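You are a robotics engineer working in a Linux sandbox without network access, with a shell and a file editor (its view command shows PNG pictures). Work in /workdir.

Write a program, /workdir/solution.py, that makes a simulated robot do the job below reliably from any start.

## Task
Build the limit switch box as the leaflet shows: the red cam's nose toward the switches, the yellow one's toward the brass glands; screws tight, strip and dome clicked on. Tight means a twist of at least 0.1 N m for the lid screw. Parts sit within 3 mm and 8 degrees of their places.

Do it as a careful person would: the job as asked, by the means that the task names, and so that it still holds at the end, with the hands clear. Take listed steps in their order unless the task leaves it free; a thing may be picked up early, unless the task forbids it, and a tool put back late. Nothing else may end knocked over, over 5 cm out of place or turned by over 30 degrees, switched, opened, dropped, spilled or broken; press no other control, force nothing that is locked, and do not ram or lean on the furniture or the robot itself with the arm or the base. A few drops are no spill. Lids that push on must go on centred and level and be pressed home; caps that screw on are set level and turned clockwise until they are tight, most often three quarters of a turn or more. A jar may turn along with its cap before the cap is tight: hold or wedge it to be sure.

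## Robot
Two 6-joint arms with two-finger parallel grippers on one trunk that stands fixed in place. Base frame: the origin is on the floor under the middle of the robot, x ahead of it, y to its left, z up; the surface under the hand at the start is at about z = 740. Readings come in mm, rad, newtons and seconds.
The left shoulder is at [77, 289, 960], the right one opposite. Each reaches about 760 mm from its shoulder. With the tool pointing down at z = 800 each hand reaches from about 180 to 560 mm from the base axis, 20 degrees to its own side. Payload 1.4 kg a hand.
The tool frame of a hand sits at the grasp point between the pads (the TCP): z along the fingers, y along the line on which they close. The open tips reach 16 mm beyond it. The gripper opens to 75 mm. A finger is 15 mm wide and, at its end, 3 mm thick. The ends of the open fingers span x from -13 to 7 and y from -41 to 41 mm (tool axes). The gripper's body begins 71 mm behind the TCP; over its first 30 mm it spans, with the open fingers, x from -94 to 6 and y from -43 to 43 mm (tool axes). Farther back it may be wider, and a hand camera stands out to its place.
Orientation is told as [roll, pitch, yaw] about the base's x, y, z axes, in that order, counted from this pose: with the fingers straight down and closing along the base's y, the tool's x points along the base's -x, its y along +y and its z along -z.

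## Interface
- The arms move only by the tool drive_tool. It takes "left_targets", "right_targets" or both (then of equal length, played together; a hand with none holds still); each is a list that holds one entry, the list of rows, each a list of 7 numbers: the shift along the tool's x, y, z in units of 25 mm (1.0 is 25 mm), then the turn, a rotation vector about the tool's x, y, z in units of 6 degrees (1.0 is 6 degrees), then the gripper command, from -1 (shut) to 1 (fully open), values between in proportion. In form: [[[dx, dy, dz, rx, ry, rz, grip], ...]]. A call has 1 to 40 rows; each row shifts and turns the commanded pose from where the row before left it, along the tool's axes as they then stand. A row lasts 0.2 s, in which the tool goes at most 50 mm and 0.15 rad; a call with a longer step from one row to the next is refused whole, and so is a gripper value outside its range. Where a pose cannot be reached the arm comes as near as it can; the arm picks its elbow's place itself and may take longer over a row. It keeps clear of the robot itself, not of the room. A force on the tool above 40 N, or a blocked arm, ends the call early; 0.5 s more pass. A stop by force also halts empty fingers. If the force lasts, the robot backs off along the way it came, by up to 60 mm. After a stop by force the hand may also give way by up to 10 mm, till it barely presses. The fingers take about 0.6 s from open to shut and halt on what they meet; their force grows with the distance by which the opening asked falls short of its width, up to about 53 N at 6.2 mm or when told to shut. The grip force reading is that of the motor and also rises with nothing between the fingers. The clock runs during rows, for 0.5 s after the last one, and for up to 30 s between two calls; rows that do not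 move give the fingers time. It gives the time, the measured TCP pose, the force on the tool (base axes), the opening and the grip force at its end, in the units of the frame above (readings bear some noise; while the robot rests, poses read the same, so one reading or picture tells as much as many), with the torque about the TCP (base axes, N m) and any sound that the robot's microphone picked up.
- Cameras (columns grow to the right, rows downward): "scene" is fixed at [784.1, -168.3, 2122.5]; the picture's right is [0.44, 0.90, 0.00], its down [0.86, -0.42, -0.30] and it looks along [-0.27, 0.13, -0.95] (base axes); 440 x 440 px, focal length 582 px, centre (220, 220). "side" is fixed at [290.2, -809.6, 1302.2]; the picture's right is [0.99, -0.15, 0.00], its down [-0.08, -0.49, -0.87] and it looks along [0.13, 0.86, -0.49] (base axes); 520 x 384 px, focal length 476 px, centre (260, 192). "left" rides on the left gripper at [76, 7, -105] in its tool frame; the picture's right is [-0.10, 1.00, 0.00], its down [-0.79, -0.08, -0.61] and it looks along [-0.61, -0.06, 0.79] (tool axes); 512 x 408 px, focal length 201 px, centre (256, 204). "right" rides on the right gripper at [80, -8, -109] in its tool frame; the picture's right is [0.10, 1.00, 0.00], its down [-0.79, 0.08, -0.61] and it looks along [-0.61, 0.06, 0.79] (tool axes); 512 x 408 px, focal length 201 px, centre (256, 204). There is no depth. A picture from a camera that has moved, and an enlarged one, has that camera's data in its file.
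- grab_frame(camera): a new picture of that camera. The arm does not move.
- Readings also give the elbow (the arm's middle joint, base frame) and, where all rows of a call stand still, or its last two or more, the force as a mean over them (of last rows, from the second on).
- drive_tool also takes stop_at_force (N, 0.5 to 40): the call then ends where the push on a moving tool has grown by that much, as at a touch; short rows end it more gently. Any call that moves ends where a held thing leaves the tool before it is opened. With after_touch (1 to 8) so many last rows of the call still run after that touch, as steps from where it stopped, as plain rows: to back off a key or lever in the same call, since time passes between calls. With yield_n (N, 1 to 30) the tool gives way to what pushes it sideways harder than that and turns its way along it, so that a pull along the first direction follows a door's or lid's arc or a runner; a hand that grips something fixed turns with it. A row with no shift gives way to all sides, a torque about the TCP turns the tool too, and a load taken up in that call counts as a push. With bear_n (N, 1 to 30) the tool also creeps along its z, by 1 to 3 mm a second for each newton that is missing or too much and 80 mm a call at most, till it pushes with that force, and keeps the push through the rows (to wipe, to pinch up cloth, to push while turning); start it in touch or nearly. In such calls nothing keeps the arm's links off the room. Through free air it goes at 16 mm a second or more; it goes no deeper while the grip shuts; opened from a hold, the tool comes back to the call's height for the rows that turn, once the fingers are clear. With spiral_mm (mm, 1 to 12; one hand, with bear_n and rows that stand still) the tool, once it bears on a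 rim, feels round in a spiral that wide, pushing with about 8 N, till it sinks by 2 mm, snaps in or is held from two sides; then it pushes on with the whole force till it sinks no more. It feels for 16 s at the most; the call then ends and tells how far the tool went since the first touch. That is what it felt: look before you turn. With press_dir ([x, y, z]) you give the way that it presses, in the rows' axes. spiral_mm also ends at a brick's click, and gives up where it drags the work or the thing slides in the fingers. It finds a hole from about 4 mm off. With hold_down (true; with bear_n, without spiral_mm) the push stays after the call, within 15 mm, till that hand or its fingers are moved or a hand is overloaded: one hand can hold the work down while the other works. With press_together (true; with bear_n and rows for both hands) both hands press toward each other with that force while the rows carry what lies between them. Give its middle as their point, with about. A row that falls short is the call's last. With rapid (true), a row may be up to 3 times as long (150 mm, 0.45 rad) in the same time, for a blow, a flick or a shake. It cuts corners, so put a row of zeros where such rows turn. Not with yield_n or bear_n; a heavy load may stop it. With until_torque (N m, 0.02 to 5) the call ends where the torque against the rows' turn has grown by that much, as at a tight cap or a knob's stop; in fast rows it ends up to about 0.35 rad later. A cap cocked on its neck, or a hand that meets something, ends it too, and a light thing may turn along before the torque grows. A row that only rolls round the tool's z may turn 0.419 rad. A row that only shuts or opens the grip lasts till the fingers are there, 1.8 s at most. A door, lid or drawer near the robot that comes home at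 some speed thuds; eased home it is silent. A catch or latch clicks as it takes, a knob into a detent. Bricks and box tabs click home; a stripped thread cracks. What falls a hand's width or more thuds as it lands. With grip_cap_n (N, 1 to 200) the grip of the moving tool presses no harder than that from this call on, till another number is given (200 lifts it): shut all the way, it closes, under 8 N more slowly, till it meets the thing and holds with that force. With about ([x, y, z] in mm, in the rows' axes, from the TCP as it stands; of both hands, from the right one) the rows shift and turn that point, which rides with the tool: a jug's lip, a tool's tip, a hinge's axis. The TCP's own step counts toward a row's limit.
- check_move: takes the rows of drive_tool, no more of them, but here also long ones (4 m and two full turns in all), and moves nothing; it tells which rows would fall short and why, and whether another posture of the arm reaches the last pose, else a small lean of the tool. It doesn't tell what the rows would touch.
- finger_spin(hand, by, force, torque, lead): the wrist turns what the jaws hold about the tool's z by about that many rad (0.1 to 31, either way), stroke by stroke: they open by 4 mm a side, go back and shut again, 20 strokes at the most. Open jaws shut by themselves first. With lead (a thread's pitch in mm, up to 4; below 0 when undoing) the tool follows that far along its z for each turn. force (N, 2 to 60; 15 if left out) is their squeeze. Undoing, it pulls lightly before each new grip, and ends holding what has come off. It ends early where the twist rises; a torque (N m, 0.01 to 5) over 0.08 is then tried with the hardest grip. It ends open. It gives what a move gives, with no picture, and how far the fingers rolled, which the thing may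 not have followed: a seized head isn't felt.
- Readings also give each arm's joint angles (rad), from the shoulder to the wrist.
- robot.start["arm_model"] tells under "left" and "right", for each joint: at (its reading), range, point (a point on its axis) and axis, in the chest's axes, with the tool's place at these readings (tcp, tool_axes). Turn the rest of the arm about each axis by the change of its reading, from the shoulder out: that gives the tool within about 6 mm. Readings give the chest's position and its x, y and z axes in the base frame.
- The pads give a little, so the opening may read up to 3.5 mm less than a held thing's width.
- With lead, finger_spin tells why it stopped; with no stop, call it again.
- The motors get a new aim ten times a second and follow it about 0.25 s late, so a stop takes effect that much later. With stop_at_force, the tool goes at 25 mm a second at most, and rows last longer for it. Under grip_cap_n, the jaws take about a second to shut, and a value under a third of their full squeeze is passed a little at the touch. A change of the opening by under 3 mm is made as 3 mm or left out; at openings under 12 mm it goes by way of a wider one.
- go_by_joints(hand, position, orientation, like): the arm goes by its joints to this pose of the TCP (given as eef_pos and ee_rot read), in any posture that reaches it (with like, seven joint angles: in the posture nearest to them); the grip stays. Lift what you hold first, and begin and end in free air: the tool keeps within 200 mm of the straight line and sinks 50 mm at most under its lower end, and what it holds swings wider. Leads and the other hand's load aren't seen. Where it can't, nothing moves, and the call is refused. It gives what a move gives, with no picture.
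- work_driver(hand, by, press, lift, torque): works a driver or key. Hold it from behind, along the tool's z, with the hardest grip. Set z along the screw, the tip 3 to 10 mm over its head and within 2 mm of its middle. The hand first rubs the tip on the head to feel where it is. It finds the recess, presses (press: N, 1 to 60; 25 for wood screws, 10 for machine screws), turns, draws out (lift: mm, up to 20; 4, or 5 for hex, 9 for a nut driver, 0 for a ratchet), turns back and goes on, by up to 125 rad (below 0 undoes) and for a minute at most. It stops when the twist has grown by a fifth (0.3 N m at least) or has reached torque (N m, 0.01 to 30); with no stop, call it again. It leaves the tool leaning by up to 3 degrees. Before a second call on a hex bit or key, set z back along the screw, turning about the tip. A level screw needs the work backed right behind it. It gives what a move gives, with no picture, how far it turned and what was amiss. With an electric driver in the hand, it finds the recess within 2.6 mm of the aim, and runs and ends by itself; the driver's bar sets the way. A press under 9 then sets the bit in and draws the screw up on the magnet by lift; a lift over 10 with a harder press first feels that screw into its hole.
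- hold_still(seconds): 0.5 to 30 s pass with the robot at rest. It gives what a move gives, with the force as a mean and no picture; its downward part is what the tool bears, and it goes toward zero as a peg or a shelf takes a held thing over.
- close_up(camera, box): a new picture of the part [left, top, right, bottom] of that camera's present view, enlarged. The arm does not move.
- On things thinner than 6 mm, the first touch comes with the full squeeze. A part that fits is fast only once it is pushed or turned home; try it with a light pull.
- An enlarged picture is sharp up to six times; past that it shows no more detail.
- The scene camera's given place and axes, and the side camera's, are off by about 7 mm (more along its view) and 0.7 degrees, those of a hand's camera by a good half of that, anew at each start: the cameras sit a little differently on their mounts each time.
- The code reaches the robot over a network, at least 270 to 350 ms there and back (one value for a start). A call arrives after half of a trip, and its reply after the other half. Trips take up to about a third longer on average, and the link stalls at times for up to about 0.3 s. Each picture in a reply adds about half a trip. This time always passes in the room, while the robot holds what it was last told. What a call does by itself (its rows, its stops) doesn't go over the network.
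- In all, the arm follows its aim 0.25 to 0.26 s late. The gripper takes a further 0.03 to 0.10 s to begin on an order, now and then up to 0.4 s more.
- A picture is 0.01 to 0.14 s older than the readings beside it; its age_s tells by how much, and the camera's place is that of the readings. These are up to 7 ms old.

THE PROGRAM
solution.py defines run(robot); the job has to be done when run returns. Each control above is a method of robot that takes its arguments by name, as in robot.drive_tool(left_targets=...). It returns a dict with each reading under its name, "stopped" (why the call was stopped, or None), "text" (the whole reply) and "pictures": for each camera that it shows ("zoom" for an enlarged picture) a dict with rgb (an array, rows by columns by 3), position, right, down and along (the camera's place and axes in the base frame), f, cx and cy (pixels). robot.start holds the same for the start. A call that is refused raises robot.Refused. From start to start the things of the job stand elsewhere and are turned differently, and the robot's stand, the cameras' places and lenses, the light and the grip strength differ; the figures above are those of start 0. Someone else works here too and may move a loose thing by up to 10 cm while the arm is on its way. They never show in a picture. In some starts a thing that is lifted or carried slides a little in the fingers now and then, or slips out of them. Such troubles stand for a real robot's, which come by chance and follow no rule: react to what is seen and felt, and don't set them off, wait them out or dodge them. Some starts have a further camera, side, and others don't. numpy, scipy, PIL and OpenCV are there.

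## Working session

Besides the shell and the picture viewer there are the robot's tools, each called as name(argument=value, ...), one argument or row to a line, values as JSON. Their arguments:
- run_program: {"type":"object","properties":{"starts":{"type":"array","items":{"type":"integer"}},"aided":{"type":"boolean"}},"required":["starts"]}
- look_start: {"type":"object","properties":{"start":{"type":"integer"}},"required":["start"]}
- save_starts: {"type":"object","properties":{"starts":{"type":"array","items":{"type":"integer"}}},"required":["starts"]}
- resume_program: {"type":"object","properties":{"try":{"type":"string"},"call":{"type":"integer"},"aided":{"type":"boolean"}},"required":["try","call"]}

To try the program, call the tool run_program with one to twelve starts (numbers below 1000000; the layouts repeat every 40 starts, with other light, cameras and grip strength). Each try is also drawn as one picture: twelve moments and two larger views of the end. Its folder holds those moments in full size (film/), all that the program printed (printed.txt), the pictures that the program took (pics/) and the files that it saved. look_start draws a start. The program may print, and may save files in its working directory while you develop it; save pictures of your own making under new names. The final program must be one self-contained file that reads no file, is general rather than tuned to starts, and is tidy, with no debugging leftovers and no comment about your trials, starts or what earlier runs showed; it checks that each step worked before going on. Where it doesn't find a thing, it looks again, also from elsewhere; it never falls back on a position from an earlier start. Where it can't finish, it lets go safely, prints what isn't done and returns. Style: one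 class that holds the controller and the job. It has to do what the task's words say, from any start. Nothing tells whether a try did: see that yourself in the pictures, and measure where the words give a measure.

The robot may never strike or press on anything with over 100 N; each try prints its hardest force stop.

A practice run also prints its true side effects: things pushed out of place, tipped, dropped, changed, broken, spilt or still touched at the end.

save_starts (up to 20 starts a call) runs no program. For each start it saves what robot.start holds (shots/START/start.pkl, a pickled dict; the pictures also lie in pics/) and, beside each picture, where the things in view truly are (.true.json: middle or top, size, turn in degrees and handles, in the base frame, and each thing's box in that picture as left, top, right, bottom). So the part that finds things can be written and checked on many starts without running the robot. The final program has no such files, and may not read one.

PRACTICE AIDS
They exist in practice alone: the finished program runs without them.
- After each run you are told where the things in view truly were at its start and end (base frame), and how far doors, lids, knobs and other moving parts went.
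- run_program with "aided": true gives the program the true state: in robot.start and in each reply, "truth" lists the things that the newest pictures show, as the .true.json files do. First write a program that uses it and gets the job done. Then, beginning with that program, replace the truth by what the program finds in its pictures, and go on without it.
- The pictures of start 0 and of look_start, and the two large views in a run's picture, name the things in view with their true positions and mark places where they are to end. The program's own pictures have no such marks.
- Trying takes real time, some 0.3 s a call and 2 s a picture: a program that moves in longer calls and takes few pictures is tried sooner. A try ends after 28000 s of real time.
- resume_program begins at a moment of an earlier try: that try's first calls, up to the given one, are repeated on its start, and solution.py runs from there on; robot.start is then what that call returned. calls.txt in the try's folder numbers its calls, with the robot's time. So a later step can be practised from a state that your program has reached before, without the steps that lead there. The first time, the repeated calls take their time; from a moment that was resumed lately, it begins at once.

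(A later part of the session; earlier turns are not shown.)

run_program(
  starts=[169,205,132,133,134,135,136,137,138,139],
)

```text
start 169: the program ran to its end; ended at 1115 s after 572 calls; force stops 0; side effects: none; picture: runs/049_start169/film.png
truly, at the start (base frame, mm): switch box base middle [575.0, 198.0, 796.0], turned -177.0 degrees; micro switch middle [516.0, 319.0, 753.0], turned -103.0 degrees; micro switch middle [453.0, 354.0, 759.0], turned -104.0 degrees; switch spacer middle [409.0, 55.0, 743.0], turned 107.0 degrees; red cam middle [537.0, 394.0, 756.0], turned 92.0 degrees; yellow cam middle [341.0, 499.0, 748.0], turned -161.0 degrees; switch box lid middle [471.0, -265.0, 774.0], turned -178.0 degrees; beacon drum middle [351.0, 89.0, 752.0], turned 6.0 degrees; terminal strip middle [439.0, 515.0, 748.0], turned -153.0 degrees; lid screw middle [707.0, -270.0, 744.0], turned 83.0 degrees; clear dome middle [544.0, 17.0, 755.0], turned 124.0 degrees; electric cross screwdriver middle [640.0, 351.0, 899.0], turned -85.0 degrees; way bar (green end pushed in: it drives in; red: o middle [635.0, 350.0, 848.0], slid to 5.0 (shut -5.0, open 5.0); electric cross screwdriver shaft middle [641.0, 351.0, 795.0], turned to 0.0 degrees (shut 0.0, open 360.0)
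truly, at the end (base frame, mm): switch box base middle [384.0, 144.0, 796.0], turned -155.0 degrees; micro switch middle [414.0, 155.0, 785.0], turned -155.0 degrees; micro switch middle [414.0, 155.0, 801.0], turned -155.0 degrees; switch spacer middle [416.0, 156.0, 793.0], turned -155.0 degrees; red cam middle [387.0, 143.0, 788.0], turned 26.0 degrees; yellow cam middle [384.0, 144.0, 804.0], turned 115.0 degrees; switch box lid middle [385.0, 142.0, 821.0], turned -147.0 degrees; beacon drum middle [353.0, 307.0, 752.0], turned 95.0 degrees; terminal strip middle [353.0, 127.0, 788.0], turned -155.0 degrees; lid screw middle [707.0, -270.0, 744.0], turned 83.0 degrees; clear dome middle [544.0, 17.0, 755.0], turned 124.0 degrees
truly, parts that move: way bar (green end pushed in: it drives in; red: o slides from -5 (shut) to 5 (open) mm: 5 at the start, 5 to 5 on the way, 5 at the end; electric cross screwdriver shaft turns from 0 (shut) to 360 (open) degrees: 0 at the start, 0 to 0 on the way, 0 at the end
Mishap: the lid slipped out of the fingers
Stopped, as the box was lost from sight. Not done: fit the lid; fit the first screw; fit the second screw; tighten the first screw; tighten the second screw; put the driver back; fit the drum; fit the dome

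start 205: the program ran to its end; ended at 1710 s after 847 calls; force stops 0; side effects: none; picture: runs/049_start205/film.png
truly, at the start (base frame, mm): switch box base middle [514.0, -164.0, 796.0], turned -50.0 degrees; micro switch middle [486.0, 153.0, 753.0], turned -111.0 degrees; micro switch middle [481.0, 93.0, 753.0], turned -116.0 degrees; switch spacer middle [613.0, 299.0, 743.0], turned 2.0 degrees; red cam middle [326.0, 85.0, 748.0], turned 161.0 degrees; yellow cam middle [338.0, 228.0, 748.0], turned -133.0 degrees; switch box lid middle [504.0, -409.0, 777.0], turned -108.0 degrees; beacon drum middle [374.0, -14.0, 752.0], turned -109.0 degrees; terminal strip middle [315.0, -219.0, 748.0], turned 81.0 degrees; lid screw middle [311.0, -281.0, 744.0], turned -129.0 degrees; lid screw middle [364.0, -507.0, 744.0], turned -174.0 degrees; clear dome middle [314.0, -443.0, 755.0], turned -118.0 degrees; electric cross screwdriver middle [618.0, 122.0, 899.0], turned -97.0 degrees; way bar (green end pushed in: it drives in; red: o middle [614.0, 123.0, 848.0], slid to 5.0 (shut -5.0, open 5.0)
truly, at the end (base frame, mm): switch box base middle [375.0, -90.0, 796.0], turned 12.0 degrees; micro switch middle [344.0, -95.0, 785.0], turned 13.0 degrees; micro switch middle [343.0, -95.0, 801.0], turned 11.0 degrees; switch spacer middle [340.0, -95.0, 793.0], turned -168.0 degrees; red cam middle [372.0, -88.0, 788.0], turned -168.0 degrees; yellow cam middle [375.0, -91.0, 804.0], turned -77.0 degrees; switch box lid middle [374.0, -88.0, 816.0], turned -168.0 degrees; beacon drum middle [374.0, -88.0, 853.0], turned -168.0 degrees; terminal strip middle [409.0, -80.0, 788.0], turned 12.0 degrees; lid screw middle [451.0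, -71.0, 788.0], turned -171.0 degrees; lid screw middle [298.0, -105.0, 788.0], turned -105.0 degrees; clear dome middle [374.0, -88.0, 856.0], turned -22.0 degrees
truly, parts that move: way bar (green end pushed in: it drives in; red: o slides from -5 (shut) to 5 (open) mm: 5 at the start, 5 to 5 on the way, 5 at the end; electric cross screwdriver shaft turns from 0 (shut) to 360 (open) degrees: 0 at the start, -3845.2 to 0 on the way, -3845.1 at the end
The box is built.

start 132: the program ran to its end; ended at 2033 s after 1024 calls; force stops 0; side effects: none; picture: runs/049_start132/film.png
truly, at the start (base frame, mm): switch box base middle [458.0, -98.0, 796.0], turned -147.0 degrees; micro switch middle [374.0, 260.0, 753.0], turned -69.0 degrees; micro switch middle [321.0, 176.0, 759.0], turned -107.0 degrees; switch spacer middle [546.0, 35.0, 743.0], turned -138.0 degrees; red cam middle [386.0, 34.0, 748.0], turned -163.0 degrees; yellow cam middle [276.0, 0.0, 748.0], turned -139.0 degrees; switch box lid middle [446.0, -394.0, 776.0], turned 111.0 degrees; beacon drum middle [389.0, -247.0, 760.0], turned -116.0 degrees; terminal strip middle [303.0, -55.0, 748.0], turned -53.0 degrees; lid screw middle [221.0, -42.0, 744.0], turned -121.0 degrees; lid screw middle [305.0, -103.0, 744.0], turned -170.0 degrees; clear dome middle [214.0, -175.0, 755.0], turned 141.0 degrees; electric cross screwdriver middle [516.0, 207.0, 899.0], turned -92.0 degrees; electric cross screwdriver shaft middle [516.0, 207.0, 795.0], turned to 0.0 degrees (shut 0.0, open 360.0)
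truly, at the end (base frame, mm): switch box base middle [418.0, 33.0, 796.0], turned 23.0 degrees; micro switch middle [387.0, 24.0, 801.0], turned 23.0 degrees; micro switch middle [388.0, 23.0, 785.0], turned 22.0 degrees; switch spacer middle [385.0, 22.0, 793.0], turned 23.0 degrees; red cam middle [414.0, 34.0, 788.0], turned -157.0 degrees; yellow cam middle [418.0, 33.0, 804.0], turned -67.0 degrees; switch box lid middle [416.0, 36.0, 816.0], turned -157.0 degrees; beacon drum middle [417.0, 36.0, 853.0], turned -157.0 degrees; terminal strip middle [449.0, 49.0, 788.0], turned 23.0 degrees; lid screw middle [489.0, 66.0, 788.0], turned -48.0 degrees; lid screw middle [345.0, 5.0, 788.0], turned 88.0 degrees; clear dome middle [416.0, 36.0, 856.0], turned 168.0 degrees
truly, parts that move: electric cross screwdriver shaft turns from 0 (shut) to 360 (open) degrees: 0 at the start, -3902.3 to 0 on the way, -3902.3 at the end; way bar (green end pushed in: it drives in; red: o slides from -5 (shut) to 5 (open) mm: 5 at the start, 5 to 5 on the way, 5 at the end
Mishap: the second screw sits badly in the fingers
Mishap: the second screw sits badly in the fingers
Mishap: the second screw sits badly in the fingers
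The box is built.

start 133: the program ran to its end; ended at 1884 s after 969 calls; force stops 0; side effects: none; picture: runs/049_start133/film.png
truly, at the start (base frame, mm): switch box base middle [429.0, -95.0, 796.0], turned -142.0 degrees; micro switch middle [446.0, 247.0, 753.0], turned -101.0 degrees; micro switch middle [411.0, 176.0, 753.0], turned -83.0 degrees; switch spacer middle [281.0, 33.0, 743.0], turned -76.0 degrees; red cam middle [415.0, 81.0, 748.0], turned -108.0 degrees; yellow cam middle [502.0, 51.0, 748.0], turned -62.0 degrees; switch box lid middle [504.0, -332.0, 777.0], turned -106.0 degrees; beacon drum middle [360.0, -281.0, 760.0], turned 42.0 degrees; terminal strip middle [498.0, 198.0, 756.0], turned -146.0 degrees; lid screw middle [331.0, 96.0, 744.0], turned -173.0 degrees; lid screw middle [458.0, 58.0, 744.0], turned -152.0 degrees; clear dome middle [267.0, -221.0, 755.0], turned -134.0 degrees; electric cross screwdriver middle [580.0, 207.0, 899.0], turned -97.0 degrees; way bar (green end pushed in: it drives in; red: o middle [575.0, 208.0, 848.0], slid to 5.0 (shut -5.0, open 5.0); electric cross screwdriver shaft middle [581.0, 207.0, 795.0], turned to 0.0 degrees (shut 0.0, open 360.0)
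truly, at the end (base frame, mm): switch box base middle [366.0, -40.0, 796.0], turned -154.0 degrees; micro switch middle [396.0, -28.0, 801.0], turned -154.0 degrees; micro switch middle [396.0, -28.0, 785.0], turned -154.0 degrees; switch spacer middle [399.0, -27.0, 793.0], turned -153.0 degrees; red cam middle [370.0, -41.0, 788.0], turned 26.0 degrees; yellow cam middle [366.0, -39.0, 804.0], turned 116.0 degrees; switch box lid middle [368.0, -42.0, 816.0], turned -154.0 degrees; beacon drum middle [367.0, -42.0, 853.0], turned 26.0 degrees; terminal strip middle [336.0, -57.0, 788.0], turned 26.0 degrees; lid screw middle [297.0, -76.0, 788.0], turned 66.0 degrees; lid screw middle [438.0, -8.0, 788.0], turned 148.0 degrees; clear dome middle [368.0, -42.0, 856.0], turned 66.0 degrees
truly, parts that move: way bar (green end pushed in: it drives in; red: o slides from -5 (shut) to 5 (open) mm: 5 at the start, 5 to 5 on the way, 5 at the end; electric cross screwdriver shaft turns from 0 (shut) to 360 (open) degrees: 0 at the start, -3903.8 to 0 on the way, -3903.8 at the end
Mishap: the spacer did not go down
The box is built.

start 134: the program ran to its end; ended at 1913 s after 916 calls; force stops 0; side effects: none; picture: runs/049_start134/film.png
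truly, at the start (base frame, mm): switch box base middle [398.0, 60.0, 796.0], turned 113.0 degrees; micro switch middle [328.0, 323.0, 753.0], turned -109.0 degrees; micro switch middle [312.0, 243.0, 753.0], turned -69.0 degrees; switch spacer middle [243.0, -92.0, 743.0], turned -127.0 degrees; red cam middle [233.0, 103.0, 748.0], turned -77.0 degrees; yellow cam middle [470.0, 422.0, 748.0], turned -141.0 degrees; switch box lid middle [522.0, -258.0, 775.0], turned 5.0 degrees; beacon drum middle [369.0, -183.0, 760.0], turned 108.0 degrees; terminal strip middle [196.0, 246.0, 748.0], turned 20.0 degrees; lid screw middle [286.0, -6.0, 744.0], turned -55.0 degrees; lid screw middle [317.0, -72.0, 744.0], turned -126.0 degrees; clear dome middle [188.0, -283.0, 755.0], turned 0.0 degrees; electric cross screwdriver middle [482.0, 274.0, 899.0], turned -89.0 degrees; way bar (green end pushed in: it drives in; red: o middle [478.0, 274.0, 848.0], slid to 5.0 (shut -5.0, open 5.0); leaflet middle [684.0, 73.0, 873.0], turned -78.0 degrees
truly, at the end (base frame, mm): switch box base middle [402.0, 65.0, 796.0], turned 23.0 degrees; micro switch middle [372.0, 55.0, 801.0], turned 23.0 degrees; micro switch middle [371.0, 55.0, 785.0], turned 23.0 degrees; switch spacer middle [369.0, 54.0, 793.0], turned -157.0 degrees; red cam middle [398.0, 67.0, 788.0], turned -158.0 degrees; yellow cam middle [402.0, 65.0, 804.0], turned -67.0 degrees; switch box lid middle [400.0, 67.0, 816.0], turned 23.0 degrees; beacon drum middle [400.0, 68.0, 853.0], turned 23.0 degrees; terminal strip middle [433.0, 81.0, 788.0], turned 23.0 degrees; lid screw middle [473.0, 98.0, 788.0], turned 141.0 degrees; lid screw middle [329.0, 37.0, 788.0], turned -48.0 degrees; clear dome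 middle [400.0, 67.0, 856.0], turned 174.0 degrees; electric cross screwdriver middle [483.0, 272.0, 899.0], turned -89.0 degrees; way bar (green end pushed in: it drives in; red: o middle [478.0, 272.0, 848.0], slid to 5.0 (shut -5.0, open 5.0)
truly, parts that move: way bar (green end pushed in: it drives in; red: o slides from -5 (shut) to 5 (open) mm: 5 at the start, 5 to 5 on the way, 5 at the end; electric cross screwdriver shaft turns from 0 (shut) to 360 (open) degrees: 0 at the start, -3858.6 to 0 on the way, -3858.5 at the end
The box is built.

start 135: the program ran to its end; ended at 2020 s after 1020 calls; force stops 0; side effects: none; picture: runs/049_start135/film.png
truly, at the start (base frame, mm): switch box base middle [369.0, 227.0, 796.0], turned 174.0 degrees; micro switch middle [438.0, 353.0, 753.0], turned -100.0 degrees; micro switch middle [398.0, 405.0, 753.0], turned -71.0 degrees; switch spacer middle [567.0, 78.0, 743.0], turned 128.0 degrees; red cam middle [440.0, 572.0, 748.0], turned 141.0 degrees; yellow cam middle [402.0, 130.0, 748.0], turned -46.0 degrees; switch box lid middle [324.0, -43.0, 769.0], turned -103.0 degrees; beacon drum middle [498.0, 100.0, 752.0], turned 167.0 degrees; terminal strip middle [506.0, 473.0, 747.0], turned 9.0 degrees; lid screw middle [394.0, -179.0, 749.0], turned -163.0 degrees; clear dome middle [410.0, -304.0, 755.0], turned 167.0 degrees; electric cross screwdriver middle [560.0, 390.0, 899.0], turned -86.0 degrees; way bar (green end pushed in: it drives in; red: o middle [555.0, 389.0, 848.0], slid to 5.0 (shut -5.0, open 5.0); electric cross screwdriver shaft middle [561.0, 390.0, 795.0], turned to 0.0 degrees (shut 0.0, open 360.0)
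truly, at the end (base frame, mm): switch box base middle [333.0, 198.0, 796.0], turned -155.0 degrees; micro switch middle [362.0, 209.0, 801.0], turned -154.0 degrees; micro switch middle [363.0, 209.0, 785.0], turned -155.0 degrees; switch spacer middle [366.0, 211.0, 793.0], turned -157.0 degrees; red cam middle [336.0, 197.0, 788.0], turned 25.0 degrees; yellow cam middle [332.0, 198.0, 804.0], turned 115.0 degrees; switch box lid middle [334.0, 197.0, 816.0], turned -155.0 degrees; beacon drum middle [334.0, 196.0, 853.0], turned -155.0 degrees; terminal strip middle [302.0, 181.0, 788.0], turned -156.0 degrees; lid screw middle [263.0, 163.0, 788.0], turned -55.0 degrees; clear dome middle [334.0, 197.0, 856.0], turned 134.0 degrees; electric cross screwdriver middle [562.0, 390.0, 899.0], turned -86.0 degrees; way bar (green end pushed in: it drives in; red: o middle [557.0, 390.0, 849.0], slid to 5.0 (shut -5.0, open 5.0)
truly, parts that move: way bar (green end pushed in: it drives in; red: o slides from -5 (shut) to 5 (open) mm: 5 at the start, 5 to 5 on the way, 5 at the end; electric cross screwdriver shaft turns from 0 (shut) to 360 (open) degrees: 0 at the start, -3852.6 to 0 on the way, -3852.6 at the end
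Mishap: the drum is not where it was
The box is built.

start 136: the program ran to its end; ended at 1737 s after 861 calls; force stops 0; side effects: none; picture: runs/049_start136/film.png
truly, at the start (base frame, mm): switch box base middle [511.0, 149.0, 796.0], turned -161.0 degrees; micro switch middle [442.0, 303.0, 753.0], turned -64.0 degrees; micro switch middle [386.0, 248.0, 759.0], turned -85.0 degrees; switch spacer middle [309.0, 136.0, 743.0], turned -4.0 degrees; red cam middle [461.0, 475.0, 748.0], turned -170.0 degrees; yellow cam middle [507.0, 47.0, 748.0], turned 106.0 degrees; switch box lid middle [588.0, -157.0, 777.0], turned 84.0 degrees; beacon drum middle [342.0, -168.0, 752.0], turned 22.0 degrees; terminal strip middle [479.0, -149.0, 756.0], turned 99.0 degrees; lid screw middle [447.0, 30.0, 744.0], turned -71.0 degrees; lid screw middle [440.0, -214.0, 752.0], turned -105.0 degrees; clear dome middle [438.0, -330.0, 760.0], turned -170.0 degrees; electric cross screwdriver middle [579.0, 295.0, 899.0], turned -86.0 degrees
truly, at the end (base frame, mm): switch box base middle [333.0, -34.0, 796.0], turned -157.0 degrees; micro switch middle [363.0, -23.0, 801.0], turned -157.0 degrees; micro switch middle [363.0, -24.0, 785.0], turned -157.0 degrees; switch spacer middle [366.0, -22.0, 793.0], turned 24.0 degrees; red cam middle [337.0, -35.0, 788.0], turned 23.0 degrees; yellow cam middle [333.0, -33.0, 804.0], turned 113.0 degrees; switch box lid middle [334.0, -36.0, 816.0], turned 23.0 degrees; beacon drum middle [334.0, -36.0, 853.0], turned 23.0 degrees; terminal strip middle [302.0, -50.0, 788.0], turned -156.0 degrees; lid screw middle [406.0, -6.0, 788.0], turned -42.0 degrees; lid screw middle [262.0, -67.0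, 788.0], turned -71.0 degrees; clear dome middle [334.0, -36.0, 856.0], turned 66.0 degrees
truly, parts that move: way bar (green end pushed in: it drives in; red: o slides from -5 (shut) to 5 (open) mm: 5 at the start, 5 to 5 on the way, 5 at the end; electric cross screwdriver shaft turns from 0 (shut) to 360 (open) degrees: 0 at the start, -3901 to 0 on the way, -3901 at the end
The box is built.

start 137: the program ran to its end; ended at 2883 s after 1386 calls; force stops 0; side effects: none; picture: runs/049_start137/film.png
truly, at the start (base frame, mm): switch box base middle [361.0, -59.0, 796.0], turned -90.0 degrees; micro switch middle [361.0, 192.0, 756.0], turned -90.0 degrees; micro switch middle [382.0, 122.0, 753.0], turned -77.0 degrees; switch spacer middle [268.0, 19.0, 743.0], turned -84.0 degrees; red cam middle [240.0, 257.0, 748.0], turned 65.0 degrees; yellow cam middle [490.0, 276.0, 750.0], turned 104.0 degrees; switch box lid middle [466.0, -313.0, 777.0], turned -22.0 degrees; beacon drum middle [524.0, -143.0, 752.0], turned -148.0 degrees; terminal strip middle [412.0, -192.0, 748.0], turned -120.0 degrees; lid screw middle [438.0, -12.0, 744.0], turned 139.0 degrees; lid screw middle [479.0, -201.0, 744.0], turned 94.0 degrees; clear dome middle [246.0, -365.0, 755.0], turned 134.0 degrees; electric cross screwdriver middle [535.0, 163.0, 899.0], turned -91.0 degrees; way bar (green end pushed in: it drives in; red: o middle [531.0, 163.0, 848.0], slid to 5.0 (shut -5.0, open 5.0); electric cross screwdriver shaft middle [536.0, 163.0, 795.0], turned to 0.0 degrees (shut 0.0, open 360.0)
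truly, at the end (base frame, mm): switch box base middle [314.0, -57.0, 796.0], turned 27.0 degrees; micro switch middle [311.0, -81.0, 790.0], turned 141.0 degrees; micro switch middle [283.0, -69.0, 785.0], turned 27.0 degrees; switch spacer middle [281.0, -71.0, 793.0], turned -152.0 degrees; red cam middle [310.0, -56.0, 788.0], turned -153.0 degrees; yellow cam middle [313.0, -57.0, 804.0], turned -63.0 degrees; switch box lid middle [312.0, -55.0, 816.0], turned 27.0 degrees; beacon drum middle [313.0, -55.0, 853.0], turned 27.0 degrees; terminal strip middle [344.0, -39.0, 788.0], turned -153.0 degrees; lid screw middle [382.0, -20.0, 788.0], turned 149.0 degrees; lid screw middle [243.0, -90.0, 788.0], turned -46.0 degrees; clear dome middle [351.0, -156.0, 755.0], turned -28.0 degrees
truly, parts that move: way bar (green end pushed in: it drives in; red: o slides from -5 (shut) to 5 (open) mm: 5 at the start, 5 to 5 on the way, 5 at the end; electric cross screwdriver shaft turns from 0 (shut) to 360 (open) degrees: 0 at the start, -3861.4 to 0 on the way, -3861.3 at the end
Mishap: the first screw slipped out of the fingers
Mishap: the dome did not go down
Mishap: the dome slipped out of the fingers
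Mishap: the dome did not find its guides
Mishap: the dome did not find its guides
Mishap: the dome did not find its guides
Mishap: the dome did not find its guides
Mishap: the dome did not find its guides
Stopped, as it went wrong 7 times. Not done: fit the dome

start 138: the program ran to its end; ended at 2008 s after 985 calls; force stops 0; side effects: none; picture: runs/049_start138/film.png
truly, at the start (base frame, mm): switch box base middle [460.0, -41.0, 796.0], turned 125.0 degrees; micro switch middle [465.0, 297.0, 753.0], turned -71.0 degrees; micro switch middle [400.0, 229.0, 758.0], turned -85.0 degrees; switch spacer middle [330.0, 125.0, 743.0], turned 88.0 degrees; red cam middle [474.0, 244.0, 756.0], turned 94.0 degrees; yellow cam middle [532.0, 302.0, 748.0], turned 153.0 degrees; switch box lid middle [484.0, -337.0, 776.0], turned -91.0 degrees; beacon drum middle [341.0, -328.0, 752.0], turned -41.0 degrees; terminal strip middle [522.0, 349.0, 754.0], turned 107.0 degrees; lid screw middle [293.0, 74.0, 744.0], turned -172.0 degrees; clear dome middle [285.0, 10.0, 755.0], turned -24.0 degrees; electric cross screwdriver middle [581.0, 267.0, 899.0], turned -90.0 degrees; way bar (green end pushed in: it drives in; red: o middle [576.0, 267.0, 848.0], slid to 5.0 (shut -5.0, open 5.0)
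truly, at the end (base frame, mm): switch box base middle [416.0, 64.0, 796.0], turned -154.0 degrees; micro switch middle [445.0, 76.0, 801.0], turned -154.0 degrees; micro switch middle [446.0, 75.0, 785.0], turned -155.0 degrees; switch spacer middle [449.0, 77.0, 793.0], turned 26.0 degrees; red cam middle [419.0, 63.0, 788.0], turned 26.0 degrees; yellow cam middle [415.0, 64.0, 804.0], turned 116.0 degrees; switch box lid middle [416.0, 61.0, 816.0], turned 26.0 degrees; beacon drum middle [416.0, 61.0, 853.0], turned -154.0 degrees; terminal strip middle [385.0, 46.0, 788.0], turned 26.0 degrees; lid screw middle [487.0, 95.0, 788.0], turned -31.0 degrees; clear dome middle [416.0, 61.0, 856.0], turned -14.0 degrees
truly, parts that move: way bar (green end pushed in: it drives in; red: o slides from -5 (shut) to 5 (open) mm: 5 at the start, 5 to 5 on the way, 5 at the end; electric cross screwdriver shaft turns from 0 (shut) to 360 (open) degrees: 0 at the start, -3844.4 to 0 on the way, -3844.4 at the end
The box is built.

start 139: the program ran to its end; ended at 1839 s after 916 calls; force stops 0; side effects: none; picture: runs/049_start139/film.png
truly, at the start (base frame, mm): switch box base middle [323.0, 18.0, 796.0], turned -36.0 degrees; micro switch middle [346.0, 311.0, 753.0], turned -72.0 degrees; micro switch middle [326.0, 256.0, 753.0], turned -95.0 degrees; switch spacer middle [211.0, 139.0, 743.0], turned 21.0 degrees; red cam middle [454.0, 407.0, 748.0], turned -70.0 degrees; yellow cam middle [339.0, 201.0, 756.0], turned -139.0 degrees; switch box lid middle [536.0, -260.0, 774.0], turned -153.0 degrees; beacon drum middle [519.0, 66.0, 752.0], turned -68.0 degrees; terminal strip middle [411.0, 153.0, 748.0], turned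 -43.0 degrees; lid screw middle [450.0, -45.0, 744.0], turned 128.0 degrees; lid screw middle [323.0, -107.0, 750.0], turned 172.0 degrees; clear dome middle [530.0, -10.0, 755.0], turned -93.0 degrees; electric cross screwdriver middle [485.0, 302.0, 899.0], turned -87.0 degrees; way bar (green end pushed in: it drives in; red: o middle [481.0, 302.0, 848.0], slid to 5.0 (shut -5.0, open 5.0); electric cross screwdriver shaft middle [486.0, 302.0, 795.0], turned to 0.0 degrees (shut 0.0, open 360.0); leaflet middle [696.0, 87.0, 873.0], turned -93.0 degrees
truly, at the end (base frame, mm): switch box base middle [370.0, 18.0, 796.0], turned -154.0 degrees; micro switch middle [400.0, 29.0, 801.0], turned -154.0 degrees; micro switch middle [401.0, 29.0, 785.0], turned -154.0 degrees; switch spacer middle [404.0, 31.0, 793.0], turned -154.0 degrees; red cam middle [374.0, 17.0, 788.0], turned 26.0 degrees; yellow cam middle [370.0, 17.0, 804.0], turned 116.0 degrees; switch box lid middle [371.0, 16.0, 816.0], turned -154.0 degrees; beacon drum middle [371.0, 15.0, 853.0], turned -154.0 degrees; terminal strip middle [340.0, 0.0, 788.0], turned -154.0 degrees; lid screw middle [301.0, -19.0, 788.0], turned -130.0 degrees; lid screw middle [442.0, 49.0, 788.0], turned 146.0 degrees; clear dome middle [371.0, 16.0, 856.0], turned -71.0 degrees; electric cross screwdriver middle [486.0, 304.0, 899.0], turned -86.0 degrees; way bar (green end pushed in: it drives in; red: o middle [481.0, 303.0, 848.0], slid to 5.0 (shut -5.0, open 5.0)
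truly, parts that move: way bar (green end pushed in: it drives in; red: o slides from -5 (shut) to 5 (open) mm: 5 at the start, 5 to 5 on the way, 5 at the end; electric cross screwdriver shaft turns from 0 (shut) to 360 (open) degrees: 0 at the start, -3855.9 to 0 on the way, -3855.9 at the end
Mishap: the spacer is not where it was
The box is built.
```

```bash
cd /workdir; ls runs/049_start169 runs/049_start137; ls runs/049_start169/pics | wc -l; tail -60 runs/049_start169/calls.txt | cut -c1-200
```

```text
runs/049_start137:
calls.txt
film
film.png
pics
printed.txt
solution.py

runs/049_start169:
calls.txt
film
film.png
pics
printed.txt
solution.py
540
513 1005.4 s close_up
514 1006.1 s close_up
515 1007.8 s drive_tool
516 1009.6 s drive_tool
517 1011.1 s drive_tool
518 1011.5 s close_up
519 1012.0 s close_up
520 1019.1 s drive_tool
521 1022.8 s drive_tool
522 1024.2 s drive_tool
523 1024.6 s close_up
524 1028.8 s drive_tool
525 1029.1 s close_up
526 1033.0 s drive_tool
527 1033.5 s close_up
528 1036.8 s drive_tool
529 1038.2 s drive_tool
530 1040.5 s drive_tool
531 1042.4 s drive_tool
532 1042.8 s close_up
533 1047.6 s drive_tool
534 1048.0 s close_up
535 1048.6 s close_up
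536 1052.2 s drive_tool
537 1055.7 s drive_tool
538 1056.1 s close_up
539 1056.7 s close_up
540 1061.2 s drive_tool
541 1064.5 s drive_tool
542 1064.8 s close_up
543 1065.5 s close_up
544 1069.0 s drive_tool
545 1069.3 s close_up
546 1069.9 s close_up
547 1072.9 s drive_tool
548 1074.4 s drive_tool
549 1075.9 s drive_tool
550 1078.1 s drive_tool
551 1079.8 s drive_tool
552 1083.7 s drive_tool
553 1084.0 s close_up
554 1084.6 s close_up
555 1086.2 s drive_tool
556 1086.6 s close_up
557 1087.2 s close_up
558 1089.0 s drive_tool
559 1089.3 s close_up
560 1090.0 s close_up
561 1092.2 s drive_tool
562 1092.7 s close_up
563 1093.4 s close_up
564 1095.8 s drive_tool
565 1096.1 s close_up
566 1096.9 s close_up
567 1104.2 s drive_tool
568 1107.8 s drive_tool
569 1108.1 s close_up
570 1108.9 s close_up
571 1111.0 s drive_tool
572 1114.5 s drive_tool
```

View /workdir/runs/049_start169/film.png

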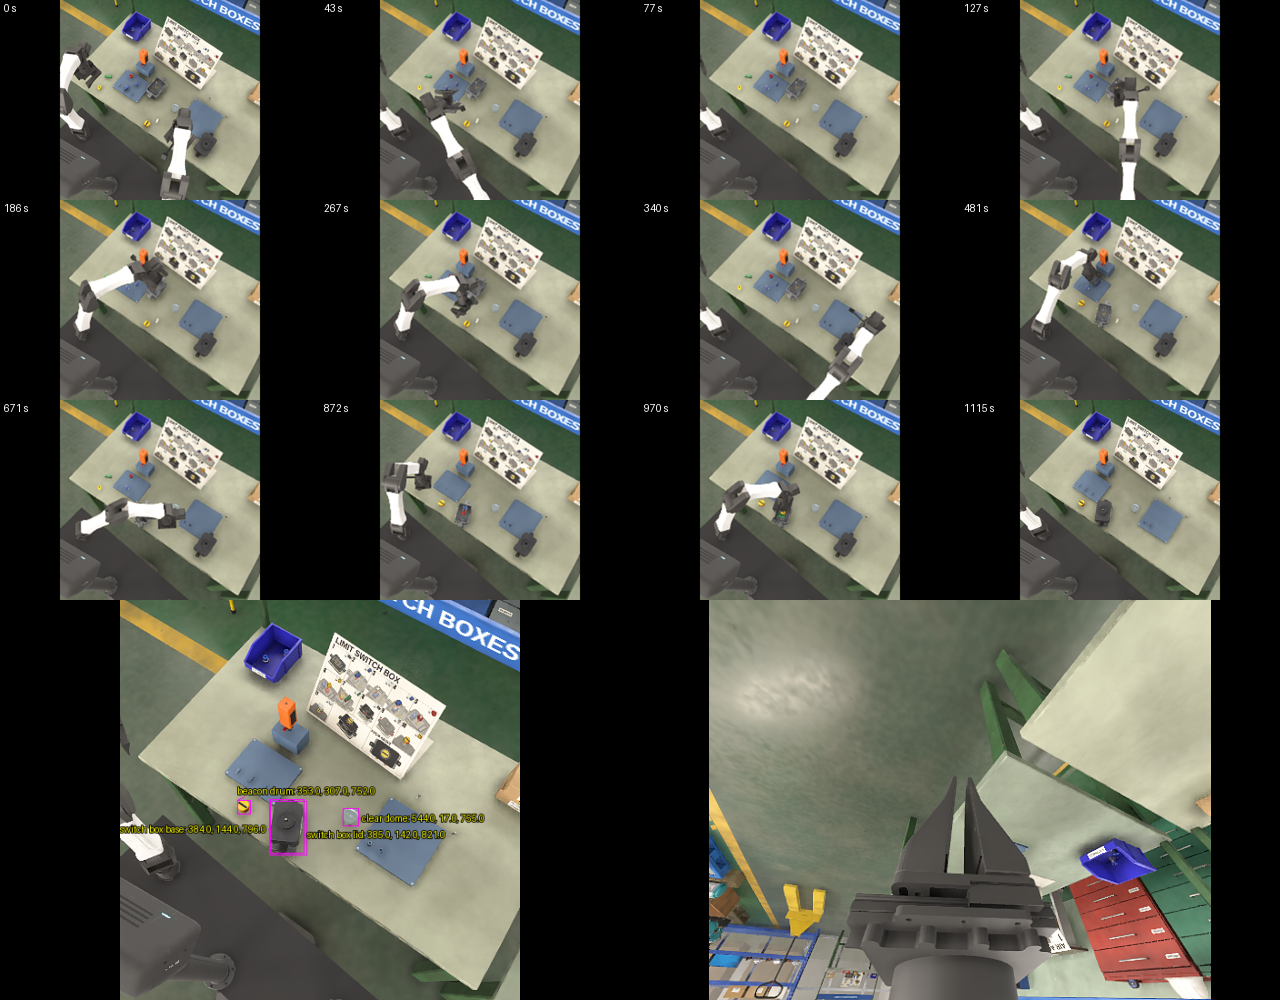

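```bash
cd /workdir; cat src/j_handle.py src/d_steps.py
```

```text
    # ------------------------------------------------------------ picking up and letting go

    def watch(self, hand, name, reach):
        """Takes a new look at a part that lies on the table, unless it is hidden."""
        thing = self.things[name]
        model = model_of(thing['kind'])
        view = self.facing(self.look(hand, apply(thing['X'], model['middle']), model['radius'] + reach + 4), [name])
        if in_sight(view, apply(thing['X'], model['point'][::len(model['point']) // 60])).mean() < 0.3:
            return
        X, _, firm = track(model, thing['X'], loosened(thing['firm'], 0.2 * reach, 0.1 * reach), view, reach)
        quality = judge(thing['kind'], X, [view])[0]
        self.note('watch', name, quality, np.degrees(np.linalg.norm(gap(thing['X'], X)[3:])), gap(thing['X'], X)[:3])
        if quality < KINDS[thing['kind']]['least'] - 0.12:
            raise RuntimeError(f'the {name} is not where it was')
        thing.update(X=unspun(thing['kind'], X, thing['X']), firm=firm)

    def rake(self, name, hand, tool, stroke):
        """Draws a part nearer with the back of the shut fingers, from this pose of the tool beyond it."""
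        thing, middle = self.things[name], model_of(STEPS[name]['kind'])['middle']
        planned = apply(self.settled(name), middle)

        def beyond(rise):
            return shifted(tool, apply(thing['X'], middle) - planned + rise * UP)

        self.go_to(hand, beyond(HOVER))
        self.set_grip(hand, 0)
        self.watch(hand, name, 12)
        self.reach(hand, beyond(20), 3)
        self.watch(hand, name, 4)
        self.glide(hand, beyond(0), 3, calm=5)
        self.glide(hand, shifted(beyond(0), stroke), 2)
        self.note('raked', gap(shifted(beyond(0), stroke), self.tool(hand))[:3], self.now[f'{hand}_ft_force'])
        self.glide(hand, shifted(beyond(HOVER), stroke), 5)
        thing['X'] = shifted(thing['X'], 0.7 * stroke)

    def pinch(self, hand, width):
        """Takes a thing of this width so lightly that it can still be swung in the fingers."""
        for attempt in range(3):
            self.set_grip(hand, width - PINCH)
            if self.now[f'{hand}_grip_force'] < 20 or attempt == 2:
                break
            self.set_grip(hand, width + 7)

    def draw_out(self, rise):
        """Lifts a load off its place in short stages, and works it loose where it binds."""
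        hand = self.load['hand']
        start, height, jams = self.tool(hand), 0, 0
        while height < rise:
            height = min(height + 24, rise)
            self.glide(hand, shifted(start, height * upward(start)), 4, 1.5 * jams)
            reached = (self.tool(hand) - start)[:3, 3] @ upward(start)
            if height - reached > 9 and self.strain(hand) > 5:
                height, jams = max(reached - 4, 0), jams + 1
                self.note('JAM', reached, self.now[f'{hand}_ft_force'])
                self.glide(hand, shifted(start, height * upward(start)), 4)
                if jams > 3:
                    name = self.load['name']
                    self.glide(hand, start, 3, 1)
                    self.let_go(HOVER)
                    raise RuntimeError(f'the {name} sticks')

    def pick(self, name, plan):
        hand, thing = plan['hand'], self.things[name]
        thing['X'] = thing['X'] @ plan['twin']

        def short_by(rise):
            return drawn_back(thing['X'] @ plan['tool'], rise, name)

        self.go_to(hand, short_by(HOVER))
        self.set_grip(hand, WIDE if name == 'driver' else plan['width'] + 11, grip_cap_n=KINDS[thing['kind']]['squeeze'])
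        self.watch(hand, name, 12)
        if self.room(hand, motor_joints(self.arms[hand], short_by(6)[None])[0], GRIPPER, [name])[0] < -4:
            raise RuntimeError(f'there is no room for this grip on the {name}')
        for rise in (30, 9):
            self.reach(hand, short_by(rise), 3)
            self.watch(hand, name, 4)
        self.glide(hand, short_by(0), 3, calm=7)
        if name in SCREWS and 'seat' in plan:
            self.pinch(hand, plan['width'])
        else:
            self.set_grip(hand, 0)
        self.note('grip', name, self.width(hand), plan['width'], self.now[f'{hand}_grip_force'], gap(self.tool(hand), short_by(0))[:3])
        if not (3 if plan.get('askew') else plan['width'] - 4.5) < self.width(hand) < plan['width'] + 3:
            raise RuntimeError(f'the fingers missed the {name}')
        G, tool = inverse(plan['tool']), self.tool(hand)
        self.load = dict(hand=hand, name=name, kind=thing['kind'], home=thing['X'], host='base',
                         G=G, taken=G, slid=False, width=self.width(hand))
        gently, in_all = (70, 86) if name == 'driver' else (14, HOVER)
        self.draw_out(gently)
        self.glide(hand, shifted(tool, in_all * upward(tool)), 15)
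        self.note('sag', gap(shifted(tool, in_all * UP), self.tool(hand)) * [1, 1, 1, 57, 57, 57], self.now[f'{hand}_ft_force'])
        self.watch_load()
        if not (self.load['seen'] or plan.get('askew')):
            self.put_down(self.load['home'])
            raise RuntimeError(f'the {name} is not seen in the fingers')

    def watch_load(self):
        """Sees how the load sits in the fingers: as it was taken, or else as it has slid. Returns the views."""
        hand, name, kind_ = (self.load[key] for key in ('hand', 'name', 'kind'))
        model = model_of(kind_)
        spots = [(90 * UP, 80), (5 * UP, 24)] if name == 'driver' else [(model['middle'], model['radius'] + 12)]
        views = [self.look(hand, apply(self.things[name]['X'], point), radius) for point, radius in spots]
        seen, tool = [self.facing(view, [name]) for view in views], views[0]['tool']
        sunk = kind_ in ('screw', 'driver') and not in_sight(seen[-1], apply(self.things[name]['X'], [2 * UP]))[0]
        bit_shows = name == 'driver' and not sunk
        if kind_ == 'screw' and not sunk:
            self.load['taken'] = swung_screw(self.load['taken'], seen[0])

        def merit(X):
            return judge(kind_, X, seen)[0] + (0.3 * judge('bit', X, seen[1:])[0] - 0.1 if bit_shows else 0)

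        taken = tool @ self.load['taken']
        grasp = tool[:3, :3], apply(tool, 10 * UP) - taken[:3, 3]
        tight, loose = firmness([1, 0.5, 1], [1.2, 3, 1.2], *grasp), firmness([5, 0.7, 5], [2, 12, 2], *grasp)
        held = best_fit(model, [taken], seen, 2, model['fine'], (taken, tight), 2)[0]
        swung = [tool @ pose(rot_y(turn), 10 * UP) @ pose(at=-10 * UP) @ self.load['taken']
                 for turn in np.arange(-4, 5) * min(6, 250 / model['radius'])]
        slid = best_fit(model, [held, *search(model, swung, seen[0], 9 + 0.07 * model['radius'], 2)], seen,
                        min(0.2 * model['radius'], 6), model['fine'], (taken, loose), 3)[0]
        if bit_shows:
            slid = max([slid, *swung_driver(slid, seen), *swung_driver(held, seen)], key=merit)
        quality, other = merit(held), merit(slid)
        self.note('load', name, quality, other, gap(self.load['taken'], inverse(tool) @ held) * [1, 1, 1, 57, 57, 57])
        doubt = 0.07 * (model['radius'] < SMALL) + 0.04 * bit_shows
        if not sunk and other > max(quality + doubt, KINDS[kind_]['least'] - 0.1):
            self.note('SLID', gap(self.load['taken'], inverse(tool) @ slid) * [1, 1, 1, 57, 57, 57])
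            quality, held = other, slid
            self.load.update(taken=inverse(tool) @ slid, slid=self.load['slid'] or size(gap(taken, slid), 30) > 2.5)
        self.load['seen'] = quality > KINDS[kind_]['least'] - 0.2
        if self.load['seen']:
            self.load['G'], self.things[name]['X'] = inverse(tool) @ held, held
        return views

    def let_go(self, rise):
        """Opens the fingers a little, and draws them back from the load."""
        hand, name, self.load = self.load['hand'], self.load['name'], None
        self.set_grip(hand, WIDE if name == 'driver' else self.width(hand) + 8)
        tool = self.tool(hand)
        self.glide(hand, drawn_back(tool, 14, name), 4)
        self.glide(hand, drawn_back(tool, rise, name), 15)

    def put_down(self, put):
        """Sets the load down at this pose."""
        hand = self.load['hand']
        self.go_to(hand, shifted(put @ inverse(self.load['G']), HOVER * UP))
        self.watch_load()
        tool = put @ inverse(self.load['G'])
        self.reach(hand, shifted(tool, 8 * UP))
        for height in range(5, -12, -3):
            self.glide(hand, shifted(tool, height * UP), 1, 1.2)
            self.note('lower', height, self.tool(hand)[2, 3] - tool[2, 3], self.now[f'{hand}_ft_force'])
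            if self.tool(hand)[2, 3] - tool[2, 3] - height > 3:
                break
        self.glide(hand, shifted(self.tool(hand), -UP))
        self.let_go(HOVER)

    # ------------------------------------------------------------ fitting a part

    def fitted(self):
        return ['base', *(name for name, thing in self.things.items() if 'seat' in thing)]

    def loose(self):
        return [name for name in STEPS if name in self.things and 'seat' not in self.things[name]]

    def on_box(self, name):
        """Whether a thing was last known to be on or over the box."""
        x, y, z = apply(inverse(self.things['base']['X']), self.things[name]['X'][:3, 3])
        return abs(x) < 95 and abs(y) < 50 and z > 25

    def move_box(self, X):
        self.things['base']['X'] = X
        for name in self.fitted()[1:]:
            self.things[name]['X'] = X @ self.things[name]['seat']

    def box(self):
        """The model of the box as far as it is built."""
        names = [name for name in self.fitted()[1:] if name not in INSIDE or 'lid' not in self.fitted()]
        return box_model(tuple((self.things[name]['kind'], *self.things[name]['seat'].ravel()) for name in names))

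    def watch_box(self, hand, reach, *more, unseen=True):
        """Takes a new look at the box. Tells whether it is within reach of where it was, or unseen if it is hidden."""
        before, model = self.things['base']['X'], self.box()
        views = [self.facing(view, self.fitted()) for view in (self.look(hand, apply(before, 55 * UP), 92 + reach), *more)]
        if len(visible_edges(model, before, views[0], 5000)[0]) < 100:
            return unseen
        level = standing(before @ pose(at=55 * UP))
        prior = level, firmness([0.4 * reach, 0.4 * reach, 1.5], [0.5, 0.5, 0.15 * reach], about=55 * UP)
        X, score, _ = best_fit(model, [before, level], views, reach, 0.25, prior, 3 if reach > 4 else 0)
        found = score > BOX_FITS and angle(X[:3, 2], UP) < 4 and abs(X[2, 3] - TABLE) < 9
        self.note('box', score, gap(before, X) * [1, 1, 1, 57, 57, 57], X[2, 3] - TABLE, angle(X[:3, 2], UP))
        if found:
            self.move_box(X)
        return found or reach < 12 and self.watch_box(hand, 12, *more)

    def find_box(self):
        """Looks for the box anew from high above, round where it was. Returns the hand that has found it."""
        before, model = standing(self.things['base']['X']), self.box()
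        for attempt in range(6):
            self.move_box(before)
            middle, wanted = apply(before, 50 * UP), unit([*self.dice.normal(0, 0.4, 2), -1])
            hand = self.vantage([hand for hand in HANDS if attempt > 3 or not self.held(hand)], middle, 300 + 15 * attempt,
                                lambda along, q: -3 * along @ wanted, list(self.things))
            if hand:
                view = self.facing(self.look(hand, middle, 210 + 20 * attempt), self.fitted())
                most = 50 if attempt < 2 else 180
                guesses = [before @ pose(rot_z(turn)) for turn in range(-most, most, 10)]
                guesses = [standing(pose(X[:3, :3], on_level(view, project(view, apply(X, 50 * UP)), TABLE + 50)))
                           for X in search(model, guesses, view, 120 + 20 * attempt, 4)]
                X = best_fit(model, [before, *guesses], [view], 10, 0.8, (before, firmness([200, 200, 5], [4, 4, 360])), 3)[0]
                self.move_box(X)
                if self.watch_box(hand, 12, unseen=False):
                    return hand
        self.move_box(before)
        raise LookupError('the box was lost from sight')

    def offset(self, seat, reach=3):
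        """Looks how far the load is from its seat: a shift and a turn, in the axes of what it goes into."""
        hand, name, host = (self.load[key] for key in ('hand', 'name', 'host'))
        views = self.watch_load()
        if host == 'base' and not self.watch_box(hand, reach, *views):
            raise RuntimeError('the box is not where it was')
        off = gap(seat, inverse(self.things[host]['X']) @ self.things[name]['X'])
        self.note('OFFSET', off * [1, 1, 1, 57, 57, 57], self.now[f"{hand}_ft_force"])
        return off

    def over(self, seat, height):
        """The tool's pose at which the load is this high above its seat."""
        return self.things[self.load['host']]['X'] @ shifted(seat, height * UP) @ inverse(self.load['G'])

    def line_up(self, seat, height):
        for within in (0.9, 0.9, 2, 2, 2):
            self.reach(self.load['hand'], self.over(seat, height), 2)
            off = self.offset(seat)
            if np.hypot(*off[:2]) < within and np.linalg.norm(off[3:]) < np.radians(1.3 * within):
                break

    def engage(self, seat, entry):
        """Lines the load up over the mouth of its guides and works it in. Returns its height over the seat."""
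        hand, name = self.load['hand'], self.load['name']
        for radius in (1.8, 2.4, 3.2):
            self.line_up(seat, entry + 4)
            seated = self.over(seat, 1)[None]
            if self.load['slid'] and np.isinf(self.trouble(hand, seated, self.load['width'] + 7, [0], [name])[0]):
                raise RuntimeError(f'the {name} has slid too far in the fingers')
            aside = np.zeros(3)
            for _ in range(3):
                self.glide(hand, self.over(shifted(seat, aside), entry - 1), 1, 1)
                self.rub(hand, self.over(shifted(seat, aside), entry - 1), radius)
                off = self.offset(seat)
                if off[2] < entry - 1.8:
                    return off[2]
                aside -= 0.8 * np.clip(off[:3] - [0, 0, entry - 0.5], -2, 2)
        raise RuntimeError(f'the {name} did not find its guides')

    def lower(self, seat, step):
        """Works the load down its guides."""
        hand, jams = self.load['hand'], 0
        height = self.engage(seat, step['entry'])
        while height > 1.2:
            self.glide(hand, self.over(seat, max(height - 18, -3)), 1.6, 1.2 + 0.5 * jams)
            before, height = height, self.offset(seat)[2]
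            if height > before - 1:
                if height < step['play'] + 0.3 * jams:
                    break
                jams += 1
                self.glide(hand, self.over(seat, height + 3), 3)
                if jams > 3:
                    raise RuntimeError(f"the {self.load['name']} did not go down")
                self.rub(hand, self.over(seat, height - 1), 1.2 + 0.7 * jams)

    def press_home(self, seat):
        """Presses ever harder till the load snaps in, then tries it with a light pull. Tells whether it holds."""
        hand = self.load['hand']
        for force in (9, 14, 18, 22, 27, 33):
            self.press(hand, force)
            self.note('press', force, self.now[f'{hand}_ft_force'])
            if self.sound == 'snap':
                break
        self.press(hand, force / 3)
        self.press(hand, 1)
        self.offset(seat)
        if self.sound == 'snap':
            self.press(hand, -3)
            return self.offset(seat)[2] < 3 and self.sound == 'snap'
        return False

    def insert(self, seat, step):
        """Brings the load over its seat and home."""
        hand, name = self.load['hand'], self.load['name']
        self.go_to(hand, self.over(seat, step['clear'] + 30))
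        self.offset(seat, 8)
        self.reach(hand, self.over(seat, step['clear'] + 10), 3)
        self.offset(seat)
        for _ in range(2):
            self.lower(seat, step)
            if not step['click'] or self.press_home(seat):
                return
            self.glide(hand, self.over(seat, step['entry'] + 4), 3, 1)
        raise RuntimeError(f'the {name} did not click home')

    def swing_screw(self, lean):
        """Strokes the held screw against the lid's boss, which swings it in the fingers to this lean."""
        hand, side = self.load['hand'], np.sign(lean - leaning(self.load['G']))
        first, last = -side * leaning(self.load['G']), -side * lean
        _, frame, hold = self.plan_swing(hand, self.load['G'], side)

        def at(slant, outward, upward=0):
            radius, height = (np.interp(slant, SWING[:, 0], SWING[:, column]) for column in (1, 2))
            return self.things['base']['X'] @ frame @ shifted(hold, (radius + outward, 0, height + upward))

        self.go_to(hand, at(first, 7, 40))
        if not self.watch_box(hand, 8):
            raise RuntimeError('the box is not where it was')
        self.reach(hand, at(first, 7, 6), 2)
        self.watch_box(hand, 4)
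        self.glide(hand, at(first, 4), 3)
        for slant in np.arange(first, max(last, 25), -15):
            self.glide(hand, at(slant, -6), 2)
        push = 2
        for _ in range(5):
            self.glide(hand, at(last, -push), 1.5)
            short = side * apply(inverse(self.tool(hand)), at(last, 0)[:3, 3])[0]
            self.note('push', push, short, apply(inverse(self.things['base']['X'] @ frame) @ self.tool(hand) @ self.load['G'], HEAD * UP), self.now[f'{hand}_ft_force'])
            if short < 0.6:
                break
            push += min(short + 0.5, 4)
        self.glide(hand, at(last, 8), 4)
        self.glide(hand, at(last, 8, 40))
        self.watch_load()
        self.note('UPEND', lean, leaning(self.load['G']), apply(self.load['G'], HEAD * UP))

    def confirm(self, hand, name, seat):
        """Looks whether a part sits in its seat, if need be from other sides. If so it is part of the box from now on."""
        kind_, model = STEPS[name]['kind'], model_of(STEPS[name]['kind'])
        for attempt in range(3):
            middle, wanted = apply(self.things['base']['X'] @ seat, model['middle']), unit([*self.dice.normal(0, 0.8, 2), -1])
            if attempt:
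                hand = self.vantage(HANDS, middle + 8 * UP, 200 + model['radius'], lambda along, q: -3 * along @ wanted,
                                    [name, *(set(self.fitted()) - {'lid'})]) or hand
            view = self.look(hand, middle, model['radius'] + 12)
            self.watch_box(hand, 6, view)
            X, seen = self.things['base']['X'] @ seat, [self.facing(view, [name])]
            Y = best_fit(model, [X], seen, 3, model['fine'], (X, firmness(1.5, 3)), 2)[0]
            quality = judge(kind_, Y, seen)[0]
            self.note('CONFIRM', name, quality, gap(X, Y) * [1, 1, 1, 57, 57, 57])
            if quality > KINDS[kind_]['least'] + 0.1 and size(gap(X, Y), 20) < 2.8 + 0.012 * model['radius']:
                self.things[name].update(X=X, seat=seat)
                return True
        return False


# ---------------------------------------------------------------- the leaflet

def stage(kind_, at, turn=0, entry=0, clear=0, play=2.2, click=False):
    """A part's seat in the frame of what it goes into. entry is how far above it the part first meets its guides,
    clear is how far above it the part is free of the box, play is how far above it the part may come to rest."""
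    return dict(kind=kind_, seat=pose(rot_z(turn), at), entry=entry, clear=max(entry, clear), play=play, click=click)


STEPS = {
    'lower switch': stage('switch', (-35, 0, 40), entry=30),
    'spacer': stage('spacer', (-35, 0, 50), entry=20),
    'upper switch': stage('switch', (-35, 0, 56), entry=14),
    'red cam': stage('red cam', (0, 0, 40), 180, entry=73),
    'yellow cam': stage('yellow cam', (0, 0, 56), -90, entry=57),
    'strip': stage('strip', (35, 0, 39.8), entry=4.2, clear=13, play=6, click=True),
    'lid': stage('lid', (0, 0, 48), entry=21, clear=65),
    'first screw': stage('screw', (78, 0, 44), entry=9.6, clear=25, play=4),
    'second screw': stage('screw', (-78, 0, 44), entry=9.6, clear=25, play=4),
    'drum': stage('drum', (0, 0, 101.5), entry=11.5),
    'dome': stage('dome', (0, 0, 101), entry=24.5, play=3.6, click=True),
}
STOWING = stage('driver', IN_STAND[:3, 3], entry=60, clear=62, play=5)
SCREWS = ('first screw', 'second screw')
INSIDE = tuple(STEPS)[:6]   # what the lid covers
THREAD = 5.5                # how far a screw sinks from its seat till it is tight
HEAD, RECESS = 16.5, 15.8   # the middle of its head and the bottom of its recess, from its tip
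PINCH = 1.5                 # the squeeze in mm with which it can still be swung in the fingers
LID_TOP = 91.0
HOLD_DOWN = 20.0            # the push on the lid that keeps the box from turning with the driver
# A screw that leans so far against the lid's boss has its head at this radius and height.
SWING = np.array([(-35, 22.8, 112), (-20, 25.9, 112), (0, 29.9, 112), (15, 33.8, 110), (30, 37.8, 107), (45, 40.7, 104),
                  (60, 42.8, 101), (78, 43.9, 96.7)])
TRIES = 7                   # of one step, before the job is given up
```

```bash
cd /workdir; cat mont.py; ls runs/049_start169/pics | grep png | tail -34 | tr '\n' ' '; cat runs/049_start169/pics/$(ls runs/049_start169/pics | grep json | tail -1)
```

```text
import sys, numpy as np
from PIL import Image, ImageDraw
def mont(files, out, cols=3, scale=1.0, label=True):
    ims=[Image.open(f).convert('RGB') if isinstance(f,str) else Image.fromarray(f) for f in files]
    ims=[i.resize((int(i.width*scale),int(i.height*scale)),Image.LANCZOS) for i in ims]
    w=max(i.width for i in ims);h=max(i.height for i in ims)
    rows=(len(ims)+cols-1)//cols
    M=Image.new('RGB',(w*cols,h*rows))
    for k,i in enumerate(ims):
        M.paste(i,((k%cols)*w,(k//cols)*h))
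        if label:
            t=files[k].split('/')[-1] if isinstance(files[k],str) else str(k)
            ImageDraw.Draw(M).text(((k%cols)*w+3,(k//cols)*h+3),t,fill=(255,0,255))
    M.save(out)
if __name__=='__main__':
    mont(sys.argv[4:],sys.argv[1],int(sys.argv[2]),float(sys.argv[3]))
551_zoom.png 552_zoom.png 554_zoom.png 555_zoom.png 561_zoom.png 562_zoom.png 564_zoom.png 565_zoom.png 569_zoom.png 570_zoom.png 575_zoom.png 577_zoom.png 579_zoom.png 584_zoom.png 586_zoom.png 587_zoom.png 590_zoom.png 591_zoom.png 594_zoom.png 595_zoom.png 597_zoom.png 598_zoom.png 606_zoom.png 607_zoom.png 609_zoom.png 610_zoom.png 612_zoom.png 613_zoom.png 615_zoom.png 616_zoom.png 618_zoom.png 619_zoom.png 622_zoom.png 623_zoom.png {"position": [349.0, 292.3, 1070.1], "right": [0.5212, 0.8207, -0.2343], "down": [0.6942, -0.2481, 0.6756], "along": [0.4963, -0.5148, -0.6991], "f": 581.3, "cx": 364.5, "cy": 434.0, "age_s": 0.098}
```

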